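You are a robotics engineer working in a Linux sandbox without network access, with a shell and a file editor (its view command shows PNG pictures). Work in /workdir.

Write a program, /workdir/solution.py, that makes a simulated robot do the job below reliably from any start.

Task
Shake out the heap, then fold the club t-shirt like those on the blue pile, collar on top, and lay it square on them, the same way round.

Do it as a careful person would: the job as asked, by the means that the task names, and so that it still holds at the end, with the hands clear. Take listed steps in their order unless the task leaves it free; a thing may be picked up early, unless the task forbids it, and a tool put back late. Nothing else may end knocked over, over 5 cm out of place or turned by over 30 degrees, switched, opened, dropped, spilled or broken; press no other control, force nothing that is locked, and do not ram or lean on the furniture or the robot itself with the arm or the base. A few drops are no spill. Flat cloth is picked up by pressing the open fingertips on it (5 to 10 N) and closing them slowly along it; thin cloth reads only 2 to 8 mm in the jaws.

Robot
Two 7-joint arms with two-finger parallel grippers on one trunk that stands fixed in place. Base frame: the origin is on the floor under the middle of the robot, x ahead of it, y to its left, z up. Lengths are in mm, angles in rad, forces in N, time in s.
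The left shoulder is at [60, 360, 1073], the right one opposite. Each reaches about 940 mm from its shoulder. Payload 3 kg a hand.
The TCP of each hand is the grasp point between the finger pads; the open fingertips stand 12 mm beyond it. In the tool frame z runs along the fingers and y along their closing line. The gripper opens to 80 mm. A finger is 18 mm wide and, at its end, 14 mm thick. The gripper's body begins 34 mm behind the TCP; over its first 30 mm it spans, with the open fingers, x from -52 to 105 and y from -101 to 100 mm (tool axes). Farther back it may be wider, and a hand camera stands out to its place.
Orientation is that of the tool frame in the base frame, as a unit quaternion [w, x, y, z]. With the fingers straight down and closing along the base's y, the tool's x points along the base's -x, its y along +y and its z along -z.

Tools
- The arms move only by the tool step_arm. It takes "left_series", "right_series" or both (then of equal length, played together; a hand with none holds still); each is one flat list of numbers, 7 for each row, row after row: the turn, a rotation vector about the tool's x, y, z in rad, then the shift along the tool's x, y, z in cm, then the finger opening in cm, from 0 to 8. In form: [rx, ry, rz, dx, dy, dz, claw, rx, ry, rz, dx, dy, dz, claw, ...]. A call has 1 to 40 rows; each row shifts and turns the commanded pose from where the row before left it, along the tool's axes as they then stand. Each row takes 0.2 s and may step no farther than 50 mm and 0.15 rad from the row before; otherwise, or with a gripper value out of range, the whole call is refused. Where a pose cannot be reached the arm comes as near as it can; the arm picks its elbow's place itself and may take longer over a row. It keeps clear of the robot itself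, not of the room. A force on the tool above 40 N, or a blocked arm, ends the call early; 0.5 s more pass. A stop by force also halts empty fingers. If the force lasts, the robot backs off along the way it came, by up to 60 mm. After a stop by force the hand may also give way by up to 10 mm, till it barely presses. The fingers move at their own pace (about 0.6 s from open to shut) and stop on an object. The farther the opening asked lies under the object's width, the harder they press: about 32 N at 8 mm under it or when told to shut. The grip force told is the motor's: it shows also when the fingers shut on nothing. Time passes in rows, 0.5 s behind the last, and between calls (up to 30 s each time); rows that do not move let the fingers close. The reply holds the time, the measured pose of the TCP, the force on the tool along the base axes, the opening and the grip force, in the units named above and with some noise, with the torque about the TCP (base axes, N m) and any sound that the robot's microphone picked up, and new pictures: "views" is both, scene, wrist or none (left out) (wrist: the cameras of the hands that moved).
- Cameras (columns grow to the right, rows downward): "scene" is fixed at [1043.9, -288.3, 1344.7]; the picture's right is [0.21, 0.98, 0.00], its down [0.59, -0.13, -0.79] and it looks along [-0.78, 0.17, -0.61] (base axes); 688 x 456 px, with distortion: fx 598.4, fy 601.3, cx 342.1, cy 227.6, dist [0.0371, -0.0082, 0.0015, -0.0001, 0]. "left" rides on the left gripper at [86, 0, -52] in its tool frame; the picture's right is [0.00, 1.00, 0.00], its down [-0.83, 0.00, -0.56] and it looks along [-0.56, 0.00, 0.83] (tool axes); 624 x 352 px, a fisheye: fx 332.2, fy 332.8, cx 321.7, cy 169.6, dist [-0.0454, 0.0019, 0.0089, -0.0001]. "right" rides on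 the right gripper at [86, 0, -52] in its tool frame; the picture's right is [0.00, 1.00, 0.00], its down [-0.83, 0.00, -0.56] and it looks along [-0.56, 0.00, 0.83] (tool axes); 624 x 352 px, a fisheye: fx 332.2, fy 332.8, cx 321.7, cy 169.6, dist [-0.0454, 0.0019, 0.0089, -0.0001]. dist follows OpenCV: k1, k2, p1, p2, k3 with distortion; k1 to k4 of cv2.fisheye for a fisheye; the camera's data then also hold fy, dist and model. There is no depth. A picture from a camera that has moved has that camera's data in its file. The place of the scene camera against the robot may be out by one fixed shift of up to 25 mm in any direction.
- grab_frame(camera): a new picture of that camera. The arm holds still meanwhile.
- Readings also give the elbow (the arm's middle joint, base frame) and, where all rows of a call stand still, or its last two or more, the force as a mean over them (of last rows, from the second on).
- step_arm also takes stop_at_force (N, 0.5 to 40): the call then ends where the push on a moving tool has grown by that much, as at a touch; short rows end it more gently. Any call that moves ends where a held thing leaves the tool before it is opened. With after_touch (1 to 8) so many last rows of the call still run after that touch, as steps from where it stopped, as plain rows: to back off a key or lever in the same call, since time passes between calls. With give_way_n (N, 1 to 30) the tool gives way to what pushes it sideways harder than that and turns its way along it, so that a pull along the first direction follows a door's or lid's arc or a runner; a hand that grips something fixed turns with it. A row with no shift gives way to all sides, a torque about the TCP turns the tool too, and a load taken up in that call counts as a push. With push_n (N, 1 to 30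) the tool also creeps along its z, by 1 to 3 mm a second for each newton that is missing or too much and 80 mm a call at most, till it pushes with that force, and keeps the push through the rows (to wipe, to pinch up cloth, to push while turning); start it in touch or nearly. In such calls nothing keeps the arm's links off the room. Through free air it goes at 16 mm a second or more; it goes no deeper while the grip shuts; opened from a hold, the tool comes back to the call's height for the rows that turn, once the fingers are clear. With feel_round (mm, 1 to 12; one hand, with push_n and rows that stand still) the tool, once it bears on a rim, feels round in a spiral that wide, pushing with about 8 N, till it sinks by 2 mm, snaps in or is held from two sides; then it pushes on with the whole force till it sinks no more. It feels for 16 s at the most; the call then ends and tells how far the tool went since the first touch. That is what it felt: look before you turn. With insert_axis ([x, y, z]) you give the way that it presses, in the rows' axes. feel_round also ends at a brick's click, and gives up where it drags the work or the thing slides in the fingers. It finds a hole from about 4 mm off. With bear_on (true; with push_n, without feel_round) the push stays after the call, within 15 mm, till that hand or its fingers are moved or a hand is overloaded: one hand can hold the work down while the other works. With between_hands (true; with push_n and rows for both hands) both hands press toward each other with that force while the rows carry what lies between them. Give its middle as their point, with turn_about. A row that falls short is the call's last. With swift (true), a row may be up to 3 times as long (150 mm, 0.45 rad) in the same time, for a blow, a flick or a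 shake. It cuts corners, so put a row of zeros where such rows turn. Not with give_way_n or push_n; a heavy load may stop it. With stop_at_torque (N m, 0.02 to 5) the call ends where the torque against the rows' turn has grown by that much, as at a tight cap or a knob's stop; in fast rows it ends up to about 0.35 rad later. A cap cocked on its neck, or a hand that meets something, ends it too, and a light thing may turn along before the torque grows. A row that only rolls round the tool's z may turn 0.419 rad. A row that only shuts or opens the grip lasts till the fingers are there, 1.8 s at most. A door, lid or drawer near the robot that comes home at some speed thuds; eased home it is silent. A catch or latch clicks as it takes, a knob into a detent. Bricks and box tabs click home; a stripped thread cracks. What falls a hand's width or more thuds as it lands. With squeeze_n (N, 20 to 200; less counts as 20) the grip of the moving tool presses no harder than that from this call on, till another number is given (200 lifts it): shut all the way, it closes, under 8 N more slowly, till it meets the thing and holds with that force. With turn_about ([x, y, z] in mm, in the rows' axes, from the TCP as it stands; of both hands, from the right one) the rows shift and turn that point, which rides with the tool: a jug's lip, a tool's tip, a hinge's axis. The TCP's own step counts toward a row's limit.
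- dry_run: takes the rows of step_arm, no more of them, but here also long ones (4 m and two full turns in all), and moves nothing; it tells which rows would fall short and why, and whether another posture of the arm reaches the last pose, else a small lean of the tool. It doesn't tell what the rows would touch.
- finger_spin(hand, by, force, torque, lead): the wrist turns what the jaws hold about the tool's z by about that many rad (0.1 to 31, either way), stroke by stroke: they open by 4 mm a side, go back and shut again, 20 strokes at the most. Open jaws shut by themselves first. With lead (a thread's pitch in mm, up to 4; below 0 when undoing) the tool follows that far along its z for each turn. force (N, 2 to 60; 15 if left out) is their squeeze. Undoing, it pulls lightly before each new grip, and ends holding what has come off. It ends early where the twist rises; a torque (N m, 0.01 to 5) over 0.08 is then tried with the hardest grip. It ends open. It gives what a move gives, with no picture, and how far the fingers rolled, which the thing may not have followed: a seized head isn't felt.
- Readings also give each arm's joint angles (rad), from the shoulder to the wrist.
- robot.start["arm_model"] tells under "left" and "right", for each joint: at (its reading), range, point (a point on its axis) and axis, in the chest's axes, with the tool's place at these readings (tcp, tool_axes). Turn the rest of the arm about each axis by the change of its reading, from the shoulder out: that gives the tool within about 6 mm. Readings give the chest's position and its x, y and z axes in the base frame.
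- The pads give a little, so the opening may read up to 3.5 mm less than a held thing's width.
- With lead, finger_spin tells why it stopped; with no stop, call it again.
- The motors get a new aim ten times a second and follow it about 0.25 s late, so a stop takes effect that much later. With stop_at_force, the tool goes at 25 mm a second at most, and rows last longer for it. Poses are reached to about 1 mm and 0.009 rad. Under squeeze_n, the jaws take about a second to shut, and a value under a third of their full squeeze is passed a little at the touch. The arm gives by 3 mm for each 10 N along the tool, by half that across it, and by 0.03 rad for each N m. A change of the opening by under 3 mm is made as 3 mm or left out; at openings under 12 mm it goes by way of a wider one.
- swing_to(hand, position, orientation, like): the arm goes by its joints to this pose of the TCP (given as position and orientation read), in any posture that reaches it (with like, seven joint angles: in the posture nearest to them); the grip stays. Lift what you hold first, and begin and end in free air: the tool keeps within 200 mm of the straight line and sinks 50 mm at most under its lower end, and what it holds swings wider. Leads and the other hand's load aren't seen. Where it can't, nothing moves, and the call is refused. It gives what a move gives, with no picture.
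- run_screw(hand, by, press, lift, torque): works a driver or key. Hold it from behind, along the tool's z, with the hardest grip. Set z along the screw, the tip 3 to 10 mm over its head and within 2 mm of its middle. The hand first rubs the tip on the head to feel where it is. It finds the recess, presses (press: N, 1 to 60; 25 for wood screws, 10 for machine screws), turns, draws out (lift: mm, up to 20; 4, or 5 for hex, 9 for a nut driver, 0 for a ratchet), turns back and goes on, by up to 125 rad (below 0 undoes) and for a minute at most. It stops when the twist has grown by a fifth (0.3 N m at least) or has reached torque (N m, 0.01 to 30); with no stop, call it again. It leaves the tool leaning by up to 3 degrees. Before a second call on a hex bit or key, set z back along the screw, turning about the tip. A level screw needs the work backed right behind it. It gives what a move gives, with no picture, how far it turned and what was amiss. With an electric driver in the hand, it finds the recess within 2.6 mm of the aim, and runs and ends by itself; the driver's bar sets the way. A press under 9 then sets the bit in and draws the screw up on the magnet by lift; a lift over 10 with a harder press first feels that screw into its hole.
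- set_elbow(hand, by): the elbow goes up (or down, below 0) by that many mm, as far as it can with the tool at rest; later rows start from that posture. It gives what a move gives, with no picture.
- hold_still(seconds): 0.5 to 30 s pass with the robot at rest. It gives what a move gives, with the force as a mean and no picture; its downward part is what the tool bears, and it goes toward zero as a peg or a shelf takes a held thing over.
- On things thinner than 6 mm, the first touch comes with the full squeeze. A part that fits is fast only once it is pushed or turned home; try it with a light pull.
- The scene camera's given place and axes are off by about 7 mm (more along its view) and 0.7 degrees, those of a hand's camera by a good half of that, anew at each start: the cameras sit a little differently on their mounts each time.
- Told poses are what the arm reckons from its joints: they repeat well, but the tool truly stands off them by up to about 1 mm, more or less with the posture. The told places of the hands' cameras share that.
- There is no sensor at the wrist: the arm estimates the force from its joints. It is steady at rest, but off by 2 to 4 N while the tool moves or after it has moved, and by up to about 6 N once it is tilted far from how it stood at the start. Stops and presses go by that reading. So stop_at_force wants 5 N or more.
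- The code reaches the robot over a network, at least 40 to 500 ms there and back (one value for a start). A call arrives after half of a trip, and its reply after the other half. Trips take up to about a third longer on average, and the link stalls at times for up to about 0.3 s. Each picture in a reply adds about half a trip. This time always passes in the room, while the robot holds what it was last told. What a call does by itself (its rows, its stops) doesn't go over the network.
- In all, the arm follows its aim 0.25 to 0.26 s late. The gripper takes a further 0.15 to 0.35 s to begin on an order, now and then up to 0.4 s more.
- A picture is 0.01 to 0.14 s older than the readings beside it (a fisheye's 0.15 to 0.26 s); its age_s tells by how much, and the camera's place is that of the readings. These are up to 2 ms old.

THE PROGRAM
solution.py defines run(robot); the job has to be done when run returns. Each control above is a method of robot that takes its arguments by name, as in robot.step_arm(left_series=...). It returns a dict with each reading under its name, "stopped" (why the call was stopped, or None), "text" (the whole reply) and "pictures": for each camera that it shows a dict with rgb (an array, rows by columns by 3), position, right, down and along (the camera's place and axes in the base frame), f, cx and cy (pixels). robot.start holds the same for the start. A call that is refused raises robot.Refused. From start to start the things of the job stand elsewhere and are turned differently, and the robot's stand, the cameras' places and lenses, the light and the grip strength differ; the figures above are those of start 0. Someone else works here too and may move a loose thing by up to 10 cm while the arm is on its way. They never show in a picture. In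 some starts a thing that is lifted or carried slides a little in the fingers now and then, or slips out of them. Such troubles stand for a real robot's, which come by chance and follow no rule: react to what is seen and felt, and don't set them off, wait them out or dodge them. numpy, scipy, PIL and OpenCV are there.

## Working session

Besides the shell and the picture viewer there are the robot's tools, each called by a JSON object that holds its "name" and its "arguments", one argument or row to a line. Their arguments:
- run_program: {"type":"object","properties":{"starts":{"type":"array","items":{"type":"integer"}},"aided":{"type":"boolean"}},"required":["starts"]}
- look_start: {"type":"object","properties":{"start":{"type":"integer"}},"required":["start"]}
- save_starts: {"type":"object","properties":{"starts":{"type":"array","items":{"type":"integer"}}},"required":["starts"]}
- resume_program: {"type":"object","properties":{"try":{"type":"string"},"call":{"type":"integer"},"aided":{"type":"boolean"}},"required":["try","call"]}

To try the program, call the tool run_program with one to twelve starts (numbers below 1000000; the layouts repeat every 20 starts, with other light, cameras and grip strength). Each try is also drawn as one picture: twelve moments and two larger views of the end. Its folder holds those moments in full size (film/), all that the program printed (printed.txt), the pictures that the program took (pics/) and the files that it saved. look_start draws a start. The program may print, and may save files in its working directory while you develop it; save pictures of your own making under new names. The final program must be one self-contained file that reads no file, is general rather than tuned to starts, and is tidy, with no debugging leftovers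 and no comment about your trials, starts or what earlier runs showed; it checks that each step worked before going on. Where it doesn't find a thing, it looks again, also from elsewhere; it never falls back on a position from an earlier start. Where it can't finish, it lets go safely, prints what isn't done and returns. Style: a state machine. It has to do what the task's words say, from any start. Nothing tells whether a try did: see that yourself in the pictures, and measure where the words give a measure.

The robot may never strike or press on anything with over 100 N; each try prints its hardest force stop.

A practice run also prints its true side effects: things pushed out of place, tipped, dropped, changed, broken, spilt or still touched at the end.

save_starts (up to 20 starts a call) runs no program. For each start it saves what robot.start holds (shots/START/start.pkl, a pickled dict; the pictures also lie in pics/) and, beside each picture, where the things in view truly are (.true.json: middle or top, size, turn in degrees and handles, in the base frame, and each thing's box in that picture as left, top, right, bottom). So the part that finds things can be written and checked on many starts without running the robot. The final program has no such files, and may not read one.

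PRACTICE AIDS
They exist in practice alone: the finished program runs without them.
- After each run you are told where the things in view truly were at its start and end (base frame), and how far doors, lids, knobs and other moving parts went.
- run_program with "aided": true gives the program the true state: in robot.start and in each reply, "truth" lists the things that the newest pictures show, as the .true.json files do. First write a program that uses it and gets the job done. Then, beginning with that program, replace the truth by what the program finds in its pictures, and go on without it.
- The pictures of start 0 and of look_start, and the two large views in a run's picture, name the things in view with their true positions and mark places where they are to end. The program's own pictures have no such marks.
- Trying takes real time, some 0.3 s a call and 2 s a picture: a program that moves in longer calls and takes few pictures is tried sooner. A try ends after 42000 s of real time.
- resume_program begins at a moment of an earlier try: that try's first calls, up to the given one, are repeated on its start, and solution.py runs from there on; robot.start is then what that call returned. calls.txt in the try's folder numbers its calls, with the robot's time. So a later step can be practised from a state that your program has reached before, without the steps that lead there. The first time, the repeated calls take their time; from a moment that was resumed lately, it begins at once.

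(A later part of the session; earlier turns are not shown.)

```bash
cd /workdir; cat sim/fake.py; cat runs/006_start18/printed.txt | cut -c1-220 | head -80
```

```text
"""Stand-in for the simulated robot, on my own cloth model."""
import numpy as np, cv2, pickle, json, os, sys, collections
sys.path.insert(0,'/workdir/tools')
from scipy.spatial.transform import Rotation as Rot
from cloth import *; from kin import *; from geo import project
HANDS=('left','right'); BL=0.012
CAM_P=np.array([86.,0,-52]); CAM_R=np.array([[0,1,0],[-.8273,0,-.5617],[-.5617,0,.8273]]).T
def Rz(a): return rodr(np.array([0,0,1.]),a)
def texture(P):
    top=P['neck'][1]; T=np.zeros((2,560,700,3),np.uint8); T[:]=(50,92,146); px=lambda L:np.int32([(350+a,top-b) for a,b in L]); f=T[0]
    for L in([(-75,142),(0,135),(75,142),(75,156),(0,163),(-75,156)],[(-4,120),(4,120),(7,140),(4,190),(-4,190),(-7,140)],[(-28,188),(0,182),(28,188),(28,197),(-28,197)]): cv2.fillPoly(f,[px(L)],(215,170,65))
    t=np.zeros((30,230),np.uint8); cv2.putText(t,'HARBOUR FLYERS',(2,24),0,.85,255,3); t=cv2.resize(t,(180,28))[::-1]; f[int(top)-238:int(top)-210,260:440][t>100]=(205,205,205)
    for k,d in((0,P['fd']),(1,P['bd'])): cv2.ellipse(T[k],(350,int(top)),(int(P['neck'][0]+11),int(d+11)),0,180,360,(42,76,120),10)
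    return T
def boxmesh(c,R,hf,step=25):
    V=[];T=[];n0=0
    for a in range(3):
        b,d=(a+1)%3,(a+2)%3; nb,nd=int(2*hf[b]/step)+2,int(2*hf[d]/step)+2
        for sg in(-1,1):
            G=np.zeros((nb,nd,3)); G[...,a]=sg*hf[a]; G[...,b]=np.linspace(-hf[b],hf[b],nb)[:,None]; G[...,d]=np.linspace(-hf[d],hf[d],nd)
            I=np.arange(nb*nd).reshape(nb,nd)+n0; n0+=nb*nd; V.append(G.reshape(-1,3))
            T+=[np.c_[I[:-1,:-1].ravel(),I[1:,:-1].ravel(),I[1:,1:].ravel()],np.c_[I[:-1,:-1].ravel(),I[1:,1:].ravel(),I[:-1,1:].ravel()]]
    return np.concatenate(V)@R.T+c,np.concatenate(T)
class Hand: pass
class Refused(Exception): pass
class Fake:
    Refused=Refused
    def __init__(s,start=0,seed=0,out=None,cloth=None,slip=0.,**kw):
        s.rng=np.random.default_rng(seed*100+start); s.c=cloth or Cloth(**kw); s.out=out; s.t=0.; s.calls=0; s.film=[]; s.warn=collections.OrderedDict(); s.slip=slip; s.awake_t=0; s.snap=[]
        d=s.d=pickle.load(open(f'/workdir/shots/{start%20}/start.pkl','rb')); s.tex=texture(s.c.pat); s.rays={}; s.calm=0; s.lat=s.rng.uniform(.05,.5); s.slide={}
        B=[t for c in('left','scene') for t in json.load(open(f'/workdir/shots/{start%20}/pics/000_{c}.true.json'))['things'] if t['name']=='folded club t-shirt' and t['centre'][2]>780][0]
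        s.board=np.array([B['centre'][0]-2.5,B['centre'][1]+.5,np.radians(B['yaw']+89)]); s.home=s.board.copy(); s.H={}; s.gain=s.rng.uniform(.75,1.2)*s.rng.uniform(.93,1.07,3)
        for h in HANDS:
            a=s.H[h]=Hand(); a.q=np.array(d[h+'_joint angles']); a.p,a.R=np.array(d[h+'_position']),np.diag([-1.,1,-1]); a.cmd=(a.p.copy(),a.R.copy()); a.aim=a.cmd
            a.hist=collections.deque([(a.p,a.R)]*31,31); a.gap=a.gcmd=80.; a.gh=collections.deque([80.]*42,42); a.held=None; a.F=np.zeros(3); a.press=0; a.bias=np.zeros(3); a.stack=0
            a.ce=(s.rng.normal(0,2.2,3),Rot.from_rotvec(s.rng.normal(0,.004,3)).as_matrix())
        if out: os.makedirs(out,exist_ok=True)
    def heap(s,seed,at=(630,-210)):
        c=s.c; f=f'/workdir/sim/heaps/{len(c.UV)}_{seed}.npy'; r=np.random.default_rng(seed); c.set_boxes([TABLE]); A=c.A
        if not os.path.exists(f):
            c.flat(np.array([800,100]),r.uniform(0,360),r.random()<.6); g=np.linalg.norm(c.UV-c.UV[r.integers(len(c.UV))]*[.7,.7]-[0,70],axis=1)<14; A.W[g]=0
            for i in range(200): A.KV[g,:3]=[0,0,.35*(i<130)]; c.block()
            while c.X[g,2].min()>860: A.KV[g,:3]=[.1*np.cos(i/15),.1*np.sin(i/15),-.3]; i+=1; c.block()
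            A.W[:]=1
            for i in range(130): c.block()
            os.makedirs(os.path.dirname(f),exist_ok=True); np.save(f,c.X)
        X=np.load(f); m=np.r_[X[:,:2].mean(0),0]; c.set((X-m)@Rz(s.rng.uniform(0,6.28)).T+np.r_[at,0]); s.begin()
    def begin(s): s.start=s.reply(('scene','left','right')); s.start['arm_model']=s.d['arm_model']
    def pile_boxes(s):
        R=Rz(s.board[2]); c=s.board[:2]
        return [(np.r_[c,747.5],R,np.array([150,130,7.5])),(np.r_[c,775],R,np.array([120,102,20.]))]
    def hand_boxes(s,a):
        g=a.gap/2+7
        return [(a.p+a.R@c,a.R,np.array(hf,float)) for c,hf in(([0,g,-11],[9,7,23]),([0,-g,-11],[9,7,23]),([0,0,-67],[30,100,33]),([68,0,-58],[36,22,22]),([0,0,-190],[45,45,90]))]
    def support(s,P):
        l=(P[:,:2]-s.board[:2])@Rz(s.board[2])[:2,:2]; z=np.where((P[:,0]>430)&(P[:,0]<1200)&(P[:,1]>-520)&(P[:,1]<730),740.,0)
        z=np.where((np.abs(l)<[144,124]).all(1),755,z); return np.where((np.abs(l)<[120,102]).all(1),795,z)
    def say(s,k,v=''):
        if k not in s.warn: s.warn[k]=f't={s.t:.1f} {v}'; print('   !!',k,s.warn[k])
    def tick(s):
        c=s.c; A=c.A; X=c.X; B=[TABLE,FLOOR]; near=False; b0=s.board.copy()
        for h,a in s.H.items():
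            a.hist.append(a.aim); a.gh.append(a.gcmd); old=s.hand_boxes(a); Hs=list(a.hist)[:21:4]
            p=np.mean([x[0] for x in Hs],0); U,_,Vt=np.linalg.svd(sum(x[1] for x in Hs)); R=U@Vt; g=a.gap/2+7; a.F=np.zeros(3); a.press=0
            if p[2]<900:
                tips=p+np.array([[x,y,12] for y in(g,-g) for x in(-9,9)])@R.T; sup=s.support(tips); mid=tips.reshape(2,2,3).mean(1)
                for k in range(2):
                    if a.held is None: a.stack=min(20,1.2*np.sum((np.linalg.norm(X[:,:2]-mid[k,:2],axis=1)<22)&(X[:,2]<mid[k,2]+30))/6.)
                    sup[2*k:2*k+2]+=a.stack if a.held is None else 1
                pen=(sup-tips[:,2]).max(); a.press=pen
                if pen>0: p=p+[0,0,pen]; a.F[2]=pen/.3
                if pen>12: s.say('pressed hard '+h,pen)
                body=p+np.array([[x,y,-34] for x in(-52,30) for y in(-100,0,100)]+[[105,-25,-34],[105,25,-34],[112,0,-70]])@R.T
                if (s.support(body)>body[:,2]).any(): s.say('hand body hits '+h,np.round(p))
                for t in tips:
                    if t[2]<754:
                        Rb=Rz(s.board[2])[:2,:2]; l=(t[:2]-s.board[:2])@Rb; q=np.array([150,130])-np.abs(l)
                        if q.min()>0:
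                            k=np.argmin(q); n=-np.sign(l[k])*Rb[:,k]; r=t[:2]-s.board[:2]; d=n*q[k]; key=(h,round(float((t-p)@R[:,1])),round(float((t-p)@R[:,0])))
                            if key in s.slide and s.slide[key][0]>s.t-.02: tg=Rb[:,1-k]; d=d+tg*np.clip(l[1-k]-s.slide[key][1][1-k],-.6*q[k],.6*q[k])
                            J=np.array([-r[1],r[0]]); f=np.linalg.solve(np.eye(2)+np.outer(J,J)/110**2,d); s.board+=np.r_[f,J@f/110**2]
                            s.slide[key]=(s.t,(t[:2]-s.board[:2])@Rz(s.board[2])[:2,:2])
            a.p,a.R=p,R; g0=a.gap; want=a.gh[0]; L=(X-p)@R
            if want<g0-.01 and a.held is None and a.gcmd<12 and g0>14:
                flat=a.press>-4 and p[2]<900; S=(np.abs(L[:,0])<12)&(np.abs(L[:,1])<g0/2+(11 if flat else 1))&(L[:,2]>-34)&(L[:,2]<(40 if flat else 13))&(A.W>0)
                if S.any(): a.held=np.where(S)[0]; a.L0=L[S]; a.g0=g0; a.flat=flat; A.W[S]=0; a.gmin=float(np.clip(S.sum()/(g0+20)*13,2,25)); a.grip=a.L0; a.opening=False
            floor=a.gmin if a.held is not None else 0; a.gap=max(g0+np.clip(want-g0,-1.6,1.6),floor)
            if a.held is not None:
                if a.gap>g0+.01 and a.gap>a.gmin+5 or s.slip and a.gap<=floor and s.rng.random()<s.slip*BL:
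                    if a.gap<=g0: print('   (slipped)',h,s.t)
                    A.W[a.held]=1; a.held=None; a.free_t=s.t
                else:
                    T=a.L0.copy(); k=min(1,(a.gap+5)/(a.g0+5)); f=a.g0/2+2; y=np.abs(T[:,1])
                    if a.flat:
                        k=max(k,.25); ridge=np.maximum(f-y,0)*np.sqrt(1-k*k); T[:,1]=np.sign(T[:,1])*(np.minimum(y,f)*k+np.maximum(y-f,0)); T[:,2]-=ridge
                    else: T[:,1]*=max(k,.3)
                    A.KV[a.held,:3]=(p+T@R.T-X[a.held])/12
                    m=np.isin(c.E,a.held); k=m[:,0]!=m[:,1]; e=c.E[k]; sg=np.where(m[k,0],1,-1)[:,None]; d=(X[e[:,1]]-X[e[:,0]])*sg; l=np.linalg.norm(d,axis=1)
                    a.F+=((np.maximum(l-c.EL[k],0)/l)[:,None]*d).sum(0)*.3; near=True
            if ((np.abs(L[:,0])<120)&(np.abs(L[:,1])<120)&(L[:,2]<40)).any():
                near=True
                for k,(o,n) in enumerate(zip(old,s.hand_boxes(a))):
                    if k>=2 or a.held is None and (p[2]>=900 or a.press<-25): B.append((o[0],n[1],n[2]+2,n[0]-o[0],.5))
        mv=np.r_[s.board[:2]-b0[:2],0]; B+=[(c0-mv,R,hf+1.1,mv,.7) for c0,R,hf in s.pile_boxes()]
        s.calm=0 if near or np.abs(mv).max()>0 and (np.linalg.norm(X[:,:2]-s.board[:2],axis=1)<200).any() else s.calm+1
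        if s.calm<60: c.set_boxes(B); c.block(); s.awake_t+=BL
        else: A.V[:]=0
        s.t+=BL
        if s.out and int(s.t/1.5)>=len(s.film): s.film.append(s.overview())
    def wait(s,t):
        for i in range(int(round(t/BL))): s.tick()
    def plan(s,kw):
        out={}
        for h in HANDS:
            if kw.get(h+'_series') is not None:
                p,R=s.H[h].cmd; q=s.H[h].q; out[h]=[]; rows=np.array(kw[h+'_series'],float).reshape(-1,7); k=3 if kw.get('swift') else 1
                if not 0<len(rows)<=40: raise Refused('rows')
                for r in rows:
                    if not kw.get('dry') and(np.linalg.norm(r[3:6])>5*k+1e-6 or np.linalg.norm(r[:3])>.15*k+1e-6 or not 0<=r[6]<=8): raise Refused(f'row too long {r}')
                    p=p+R@r[3:6]*10; R=R@Rot.from_rotvec(r[:3]).as_matrix(); q0=q; q,ep,er=ARMS[h].ik(q,p,R); got=(p,R) if ep<2 and er<.02 else ARMS[h].fk(q)[:2]
                    out[h].append((got,r[6]*10,q,(p,R),ep,er,np.abs(q-q0).max(),np.linalg.norm(r[3:6])*10))
        if len({len(v) for v in out.values()})!=1: raise Refused('lengths')
        return out
    def step_arm(s,**kw):
        P=s.plan(kw); s.wait(s.lat/2); stop=None; F0={h:s.H[h].F.copy() for h in P}; n=len(next(iter(P.values()))); sf=kw.get('stop_at_force'); off={h:np.zeros(3) for h in P}
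        if kw.get('push_n'):
            for i in range(250):
                for h in P:
                    a=s.H[h]; d=np.clip((kw['push_n']-a.F[2])*.03,-.2,.2)*a.R[:,2]; off[h]+=d; a.aim=(a.aim[0]+d,a.aim[1])
                s.tick()
                if all(abs(s.H[h].F[2]-kw['push_n'])<2 for h in P): break
        for k in range(n):
            m=int(max([17]+[P[h][k][6]/2.2/BL for h in P]+[P[h][k][7]/25/BL for h in P if sf])); A0={h:s.H[h].aim for h in P}; rv={}
            for h in P:
                got,g,q,cmd,ep,er,_,l=P[h][k]; a=s.H[h]; a.q=q; a.cmd=(got[0]+off[h],got[1]); rv[h]=Rot.from_matrix(A0[h][1].T@got[1]).as_rotvec()
                if l<.3 and abs(g-a.gcmd)>3 and np.abs(rv[h]).max()<.004: m=max(m,int((.5+abs(g-a.gap)/133)/BL))
                a.gcmd=g
                if ep>4 or er>.04: s.say(f'short {h} call {s.calls+1}',f'row {k} by {ep:.0f} mm {er:.2f} rad at {np.round(cmd[0])} q {np.round(q,2)}')
            cl=clearance(s.H['left'].q,s.H['right'].q)
            if cl<15: s.say(f'arms close call {s.calls+1}',f'row {k} {cl:.0f}')
            for h in P:
                b=ARMS[h].balls(s.H[h].q)
                if (b[:,1]-b[:,3]).min()<-560 or (b[:,1]+b[:,3]).max()>760: s.say(f'shelf {h} call {s.calls+1}',f'row {k}')
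            for j in range(1,m+1):
                for h in P: s.H[h].aim=(A0[h][0]+(P[h][k][0][0]+off[h]-A0[h][0])*j/m,A0[h][1]@rodr(rv[h]/(np.linalg.norm(rv[h])+1e-12),np.linalg.norm(rv[h])*j/m))
                s.tick()
                for h in P:
                    f=np.linalg.norm(s.H[h].F-F0[h])
                    if sf and f>sf: stop=f'stopped in row {k+1} ({h} hand): the force on the tool changed by as much as was asked'
                    if np.linalg.norm(s.H[h].F)>40: stop=f'stopped in row {k+1} ({h} hand): the force on the tool passed its limit'; s.say('force stop',h)
                if stop: break
            if stop:
                for h in P: a=s.H[h]; a.aim=a.cmd=(a.p.copy(),a.R.copy())
                break
        s.wait(.5); v=kw.get('views'); r=s.reply((['scene'] if v in('scene','both') else [])+(list(P) if v in('wrist','both') else [])); r['stopped']=stop; return r
    def swing_to(s,hand,position,orientation,like):
        a=s.H[hand]; w,x,y,z=orientation; R=Rot.from_quat([x,y,z,w]).as_matrix(); p=np.array(position); a.q,e,_=ARMS[hand].ik(like,p,R,80); print('   swing_to',hand,np.round(a.q,2),e); a.cmd=a.aim=(p,R); s.wait(3); return s.reply([])
    def dry_run(s,**kw):
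        P=s.plan(dict(kw,dry=True)); return {'text':str({h:[k for k,r in enumerate(v) if r[4]>3] for h,v in P.items()})}
    def grab_frame(s,camera): s.wait(s.lat/2); return s.reply([camera])
    def hold_still(s,seconds): s.wait(seconds+s.lat/2); return s.reply([])
    def reply(s,cams):
        r={'stopped':None,'text':'','t':round(s.t,1),'pictures':{}}; s.calls+=s.t>0
        for h,a in s.H.items():
            q=Rot.from_matrix(a.R).as_quat(); r.update({h+'_position':np.round(a.p+s.rng.normal(0,.3,3),1).tolist(),h+'_orientation':np.round(q[[3,0,1,2]],3).tolist(),h+'_contact_force':np.round(a.F+s.rng.normal(0,1.5,3),1).tolist(),h+'_finger_gap':round(a.gap,1),h+'_grip_force':30. if a.gcmd<a.gap-1 or a.gcmd==0 else 0.,h+'_joint angles':np.round(a.q,3).tolist()})
        for k in cams:
            cam=dict(s.d['pictures'][k]); true=dict(cam)
            if k!='scene':
                a=s.H[k]
                for D,p,R in((cam,a.p+a.R@CAM_P,a.R@CAM_R),(true,a.p+a.R@(CAM_P+a.ce[0]),a.R@CAM_R@a.ce[1])): D.update(position=p,right=R[:,0],down=R[:,1],along=R[:,2])
            cam['rgb']=s.render(true,k); r['pictures'][k]=cam
            if s.out: cv2.imwrite(f'{s.out}/{s.calls:03d}_{k}.png',cam['rgb'][...,::-1]); json.dump({a:(b.tolist() if isinstance(b,np.ndarray) else b) for a,b in cam.items() if a!='rgb'},open(f'{s.out}/{s.calls:03d}_{k}.json','w'))
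        X=s.c.X; K=s.c.key; f=lambda v:np.round(v).tolist()
        r['truth']=[{'name':'club t-shirt','centre':f(X.mean(0)),'top_z':f(X[:,2].max()),'own_corners':[f(X[K[k]]) for k in('hem-','hem+','tip+','tip-')],'neck':f((X[K['neck+']]+X[K['neck-']])/2)},{'name':'shirt board','centre':f(np.r_[s.board[:2],747]),'yaw':float(np.degrees(s.board[2])-90)}]
        s.snap.append(X.astype(np.float32))
        if s.t>0: s.wait(s.lat/2*(1+len(cams)))
        return r
    def render(s,cam,name,size=None):
        ht,wd=size or cam['rgb'].shape[:2]; c=s.c; A=c.A; X=c.X; V=[X]; T=[c.T]; col=[np.zeros((len(c.T),3))]; n=len(X); eye=np.asarray(cam['position']); pb=s.pile_boxes()
        M=[(pb[0],(95,103,108)),((pb[1][0],pb[1][1],pb[1][2]),(-1,0,0))]
        for h,a in s.H.items():
            hb=s.hand_boxes(a); M+=[(b,(70,68,70)) for b in hb[:2]]+[((a.p+a.R@[0,sg*(a.gap/2+20),-28],a.R,np.array([9,12,12.])),(190,190,195)) for sg in(-1,1)]
            if h!=name:
                M+=[(b,(205,203,205)) for b in hb[2:]]; P=ARMS[h].fk(a.q)[2]
                for u,v in((P[0],P[2]),(P[3],P[4]),(P[4],P[6])):
                    z=(v-u)/np.linalg.norm(v-u); x=np.cross(z,[.1,.2,.97]); x/=np.linalg.norm(x); M.append((((u+v)/2,np.c_[x,np.cross(z,x),z],np.array([48,48,np.linalg.norm(v-u)/2+45])),(215,213,215)))
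        for b,k in M: v,t=boxmesh(*b); V.append(v); T.append(t+n); n+=len(v); col.append(np.tile(k,(len(t),1)))
        V,T,col=map(np.concatenate,(V,T,col)); A.RP[:n,:2]=project(cam,V); A.RP[:n,2]=np.linalg.norm(V-eye,axis=1); A.RT3[:T.size]=T.ravel(); Z=A.ZB[:ht*wd]; Z[:]=[0,0,1e9,-1]; c.raster(len(T),wd,ht)
        if name not in s.rays:
            u,v=np.meshgrid((np.arange(wd)-cam['cx'])/cam['f'],(np.arange(ht)-cam['cy'])/cam['fy']); r=np.hypot(u,v)+1e-9; k=cam['dist']; th=r.copy()
            for i in range(6): th=r/(1+k[0]*th**2+k[1]*th**4+(k[2]*th**6+k[3]*th**8 if cam['model']=='fisheye' else 0))
            if cam['model']!='fisheye': th=np.arctan(th)
            s.rays[name]=np.stack([u/r*np.sin(th),v/r*np.sin(th),np.cos(th)],-1).reshape(-1,3)
        D=s.rays[name]@np.array([cam['right'],cam['down'],cam['along']]); d=(740-eye[2])/np.minimum(D[:,2],-1e-6); P=eye+D*d[:,None]; on=(P[:,0]>430)&(P[:,0]<1200)&(P[:,1]>-520)&(P[:,1]<730)
        im=np.where(on[:,None],[185.,142,100],np.where(D[:,2:]<-.4,[110.,55,25],[85,88,95])); k=np.where((Z[:,3]>=0)&((Z[:,2]<d)|~on))[0]; t=Z[k,3].astype(int); w=np.c_[1-Z[k,0]-Z[k,1],Z[k,:2]]
        N=np.cross(V[T[:,1]]-V[T[:,0]],V[T[:,2]]-V[T[:,0]]); N/=np.linalg.norm(N,axis=1)[:,None]+1e-9; n=N[t]; rgb=col[t].astype(float); cl=t<len(c.T); inside=(n*D[k]).sum(1)>0; n[inside]*=-1
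        uv=(c.UV[c.T[t[cl]]]*w[cl,:,None]).sum(1); rgb[cl]=s.tex[((c.TP[t[cl]]<0)|inside[cl]).astype(int),np.clip(uv[:,1],0,559).astype(int),(uv[:,0]+350).astype(int)]
        m=rgb[:,0]<0; l=((V[T[t[m]]]*w[m,:,None]).sum(1)-pb[1][0])@pb[1][1]; rgb[m]=s.tex[0,(l[:,0]+c.pat['neck'][1]-122).astype(int),(350-l[:,1]).astype(int)]
        im[k]=rgb*(.62+.4*np.clip(n@[-.3,.3,.9],-.5,1))[:,None]; dep=np.minimum(np.where(on,d,3000),Z[:,2]).reshape(ht,wd).astype(np.float32); dep=np.minimum(dep,3000)
        ao=1-.4*np.clip(cv2.GaussianBlur(np.clip(dep-cv2.erode(dep,np.ones((5,5)))-6,0,15),(0,0),1.5)/15,0,1); im=cv2.GaussianBlur((im.reshape(ht,wd,3)*ao[...,None]*s.gain).astype(np.float32),(0,0),.9)
        return np.clip(im+s.rng.normal(0,2.5,im.shape),0,255).astype(np.uint8)
    def overview(s):
        e=np.array([1500,0,1750.]); a=np.array([620,0,900.])-e; a/=np.linalg.norm(a); r=np.array([0,1.,0])
        im=s.render(dict(position=e,along=a,right=r,down=np.cross(a,r),f=330,fy=330,cx=160,cy=130,dist=[0]*5,model='radial'),'over',(260,320))[...,::-1].copy(); return im
    def score(s):
        X=s.c.X; l=(X[:,:2]-s.board[:2])@Rz(s.board[2])[:2,:2]; K=s.c.key; d=s.board-s.home
        return dict(t=round(s.t),awake=round(s.awake_t),lo=np.round(l.min(0)+[122,107.5]).tolist(),hi=np.round(l.max(0)-[122,107.5]).tolist(),z=np.round([X[:,2].min()-795,X[:,2].max()-795]).tolist(),neck=np.round((l[K['neck+']]+l[K['neck-']])/2).tolist(),board=np.round([d[0],d[1],np.degrees(d[2])]).tolist())
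    def save_film(s,path,cols=8,a=0,b=None,n=40):
        from mont import mont
        I=list(range(len(s.film)))[int(a/1.5):None if b is None else int(b/1.5)]; I=I[::(len(I)+n-1)//n]; mont([s.film[i] for i in I],path,cols,.75,[f'{i*1.5:.0f}' for i in I])
pushed n29 t6.7 r18 l[638,361,950] e1/0.00 F[-1,0,-2] g79.9 
over n12 t10.0 r29 l[561,330,1150] e1/0.00 F[2,0,-3] g79.9 r[621,-220,918] e0/0.00 F[-1,0,1] g49.9 
   own [[702, -225, 742], [626, -243, 741], [604, -122, 741], [682, -293, 743]] [530, -167, 741] 0.17
[]
lifted n20 t21.5 r242 l[471,450,1100] e1/0.00 F[0,2,-1] g79.9 r[640,60,1250] e0/0.00 F[2,-1,-1] g3.6 
shake n9 t24.6 r295 r[640,60,1250] e0/0.00 F[-1,-1,-1] g3.6 
laid1 n33 t32.3 r436 l[625,165,1186] e0/0.00 F[0,1,-3] g79.9 r[625,-166,1185] e1/0.01 F[1,-5,-1] g79.7 
   own [[641, -97, 752], [591, -130, 772], [536, -69, 744], [691, -99, 744]] [540, -125, 742] 0.22
press n13 t36.3 r468 l[470,450,1101] e1/0.00 F[0,1,-4] g79.9 r[547,-93,755] e4/0.00 F[0,-1,6] g43.7 
   own [[640, -97, 752], [591, -129, 768], [537, -67, 743], [691, -99, 744]] [540, -126, 741] 0.22
shut n9 t40.4 r586 r[547,-93,781] e2/0.01 F[-1,-1,0] g4.8 
   own [[637, -97, 750], [589, -130, 783], [534, -65, 773], [691, -99, 745]] [551, -121, 752] 0.2
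lifted n20 t45.7 r720 r[621,99,1400] e1/0.01 F[1,-1,-2] g4.3 
shake n9 t48.6 r784 r[620,100,1400] e0/0.00 F[-1,-1,0] g4.3 
laid2 n44 t59.3 r985 l[624,165,1186] e1/0.01 F[0,-1,-2] g79.9 r[626,-166,1185] e2/0.00 F[0,1,0] g79.9 
   own [[662, 134, 751], [680, -71, 742], [572, -345, 755], [588, -118, 746]] [609, -310, 751] 0.37
press n14 t63.6 r1026 l[661,95,755] e2/0.00 F[-2,0,4] g44.2 r[610,-341,753] e1/0.00 F[0,-2,0] g44.4 
   own [[660, 133, 751], [680, -71, 742], [586, -349, 741], [588, -118, 746]] [609, -310, 749] 0.38
shut n9 t77.5 r1357 l[660,95,782] e0/0.00 F[0,1,-2] g4.1 r[610,-340,781] e1/0.00 F[-1,0,-2] g6.7 
   own [[671, 130, 775], [680, -71, 742], [600, -356, 769], [588, -118, 746]] [615, -315, 774] 0.34
lift n10 t80.8 r1452 l[600,204,1200] e1/0.00 F[-1,0,-3] g4.1 r[602,-205,1200] e2/0.00 F[0,-2,-1] g6.7 
taut n7 t83.6 r1538 l[600,243,1200] e97/0.00 F[0,-1,-3] g4.1 r[601,-243,1201] e97/0.00 F[0,0,0] g6.7 in row 3 (right hand): the force on the tool changed by as much as was a
   own [[610, 279, 1193], [599, 41, 992], [591, -258, 1188], [595, -65, 1043]] [605, -217, 1193] 0.18
held {'left': 0, 'right': 2} w 469.6
out n3 t85.9 r1603 l[701,234,1200] e1/0.00 F[2,0,-3] g4.1 r[700,-234,1199] e1/0.00 F[-1,1,0] g6.7 
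shake n9 t89.1 r1695 l[700,234,1200] e1/0.00 F[0,-2,-2] g4.1 r[700,-235,1200] e0/0.00 F[1,-1,-2] g6.7 
laid3 n38 t97.7 r1872 l[625,165,1187] e2/0.00 F[-2,0,-3] g77.5 r[625,-165,1185] e1/0.00 F[-2,-2,-1] g79.4 
   own [[470, 258, 752], [701, 52, 742], [464, -250, 741], [641, -60, 741]] [490, -193, 751] 0.38
press n13 t101.7 r1902 l[478,231,754] e2/0.01 F[1,0,0] g43.4 r[687,41,755] e3/0.00 F[0,-1,6] g43.4 
   own [[472, 259, 752], [700, 48, 742], [464, -250, 741], [641, -60, 741]] [490, -193, 751] 0.38
shut n9 t106.9 r2019 l[478,231,783] e1/0.00 F[1,2,-1] g3.8 r[686,41,782] e1/0.00 F[-1,0,-1] g3.6 
   own [[463, 256, 782], [700, 43, 773], [474, -251, 741], [643, -53, 741]] [500, -192, 750] 0.34
lift n12 t110.7 r2098 l[600,126,1301] e1/0.00 F[1,0,-2] g3.8 r[600,-127,1299] e1/0.00 F[0,-1,-1] g3.6 
taut n11 t112.8 r2136 l[600,146,1301] e194/0.00 F[1,-1,-2] g3.8 r[600,-146,1299] e194/0.00 F[0,1,0] g3.6 in row 2 (left hand): the force on the tool changed by as much as was as
   own [[585, 171, 1300], [614, -144, 1290], [649, -145, 911], [601, 174, 961]] [576, 20, 860] 0.12
held {'left': 0, 'right': 1} w 276.7
out n9 t116.1 r2192 l[560,138,1330] e1/0.01 F[1,-2,-1] g4.1 r[560,-138,1330] e0/0.00 F[2,3,0] g3.6 
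shake n9 t118.9 r2255 l[559,139,1331] e2/0.01 F[-2,-1,-1] g3.8 r[559,-138,1330] e1/0.01 F[1,2,-1] g3.6 
edge n12 t122.2 r2330 l[400,138,951] e1/0.01 F[-1,-2,-3] g3.8 r[398,-138,952] e2/0.00 F[-2,0,0] g3.6 
   own [[370, 133, 952], [413, -137, 943], [422, -135, 559], [480, 148, 622]] [370, 40, 516] 0.14
dragged n18 t127.1 r2439 l[866,129,770] e2/0.00 F[-1,-1,-3] g3.8 r[863,-131,768] e2/0.00 F[-1,-1,-1] g3.6 
   own [[840, 122, 756], [880, -130, 767], [495, -156, 742], [580, 208, 745]] [474, 77, 742] 0.73
flat n16 t131.8 r2499 l[625,166,1187] e2/0.01 F[-2,1,-2] g79.9 r[624,-166,1186] e1/0.01 F[-2,-1,1] g79.9 
   own [[869, 160, 746], [891, -136, 748], [495, -156, 742], [580, 208, 744]] [474, 77, 742] 0.75
```

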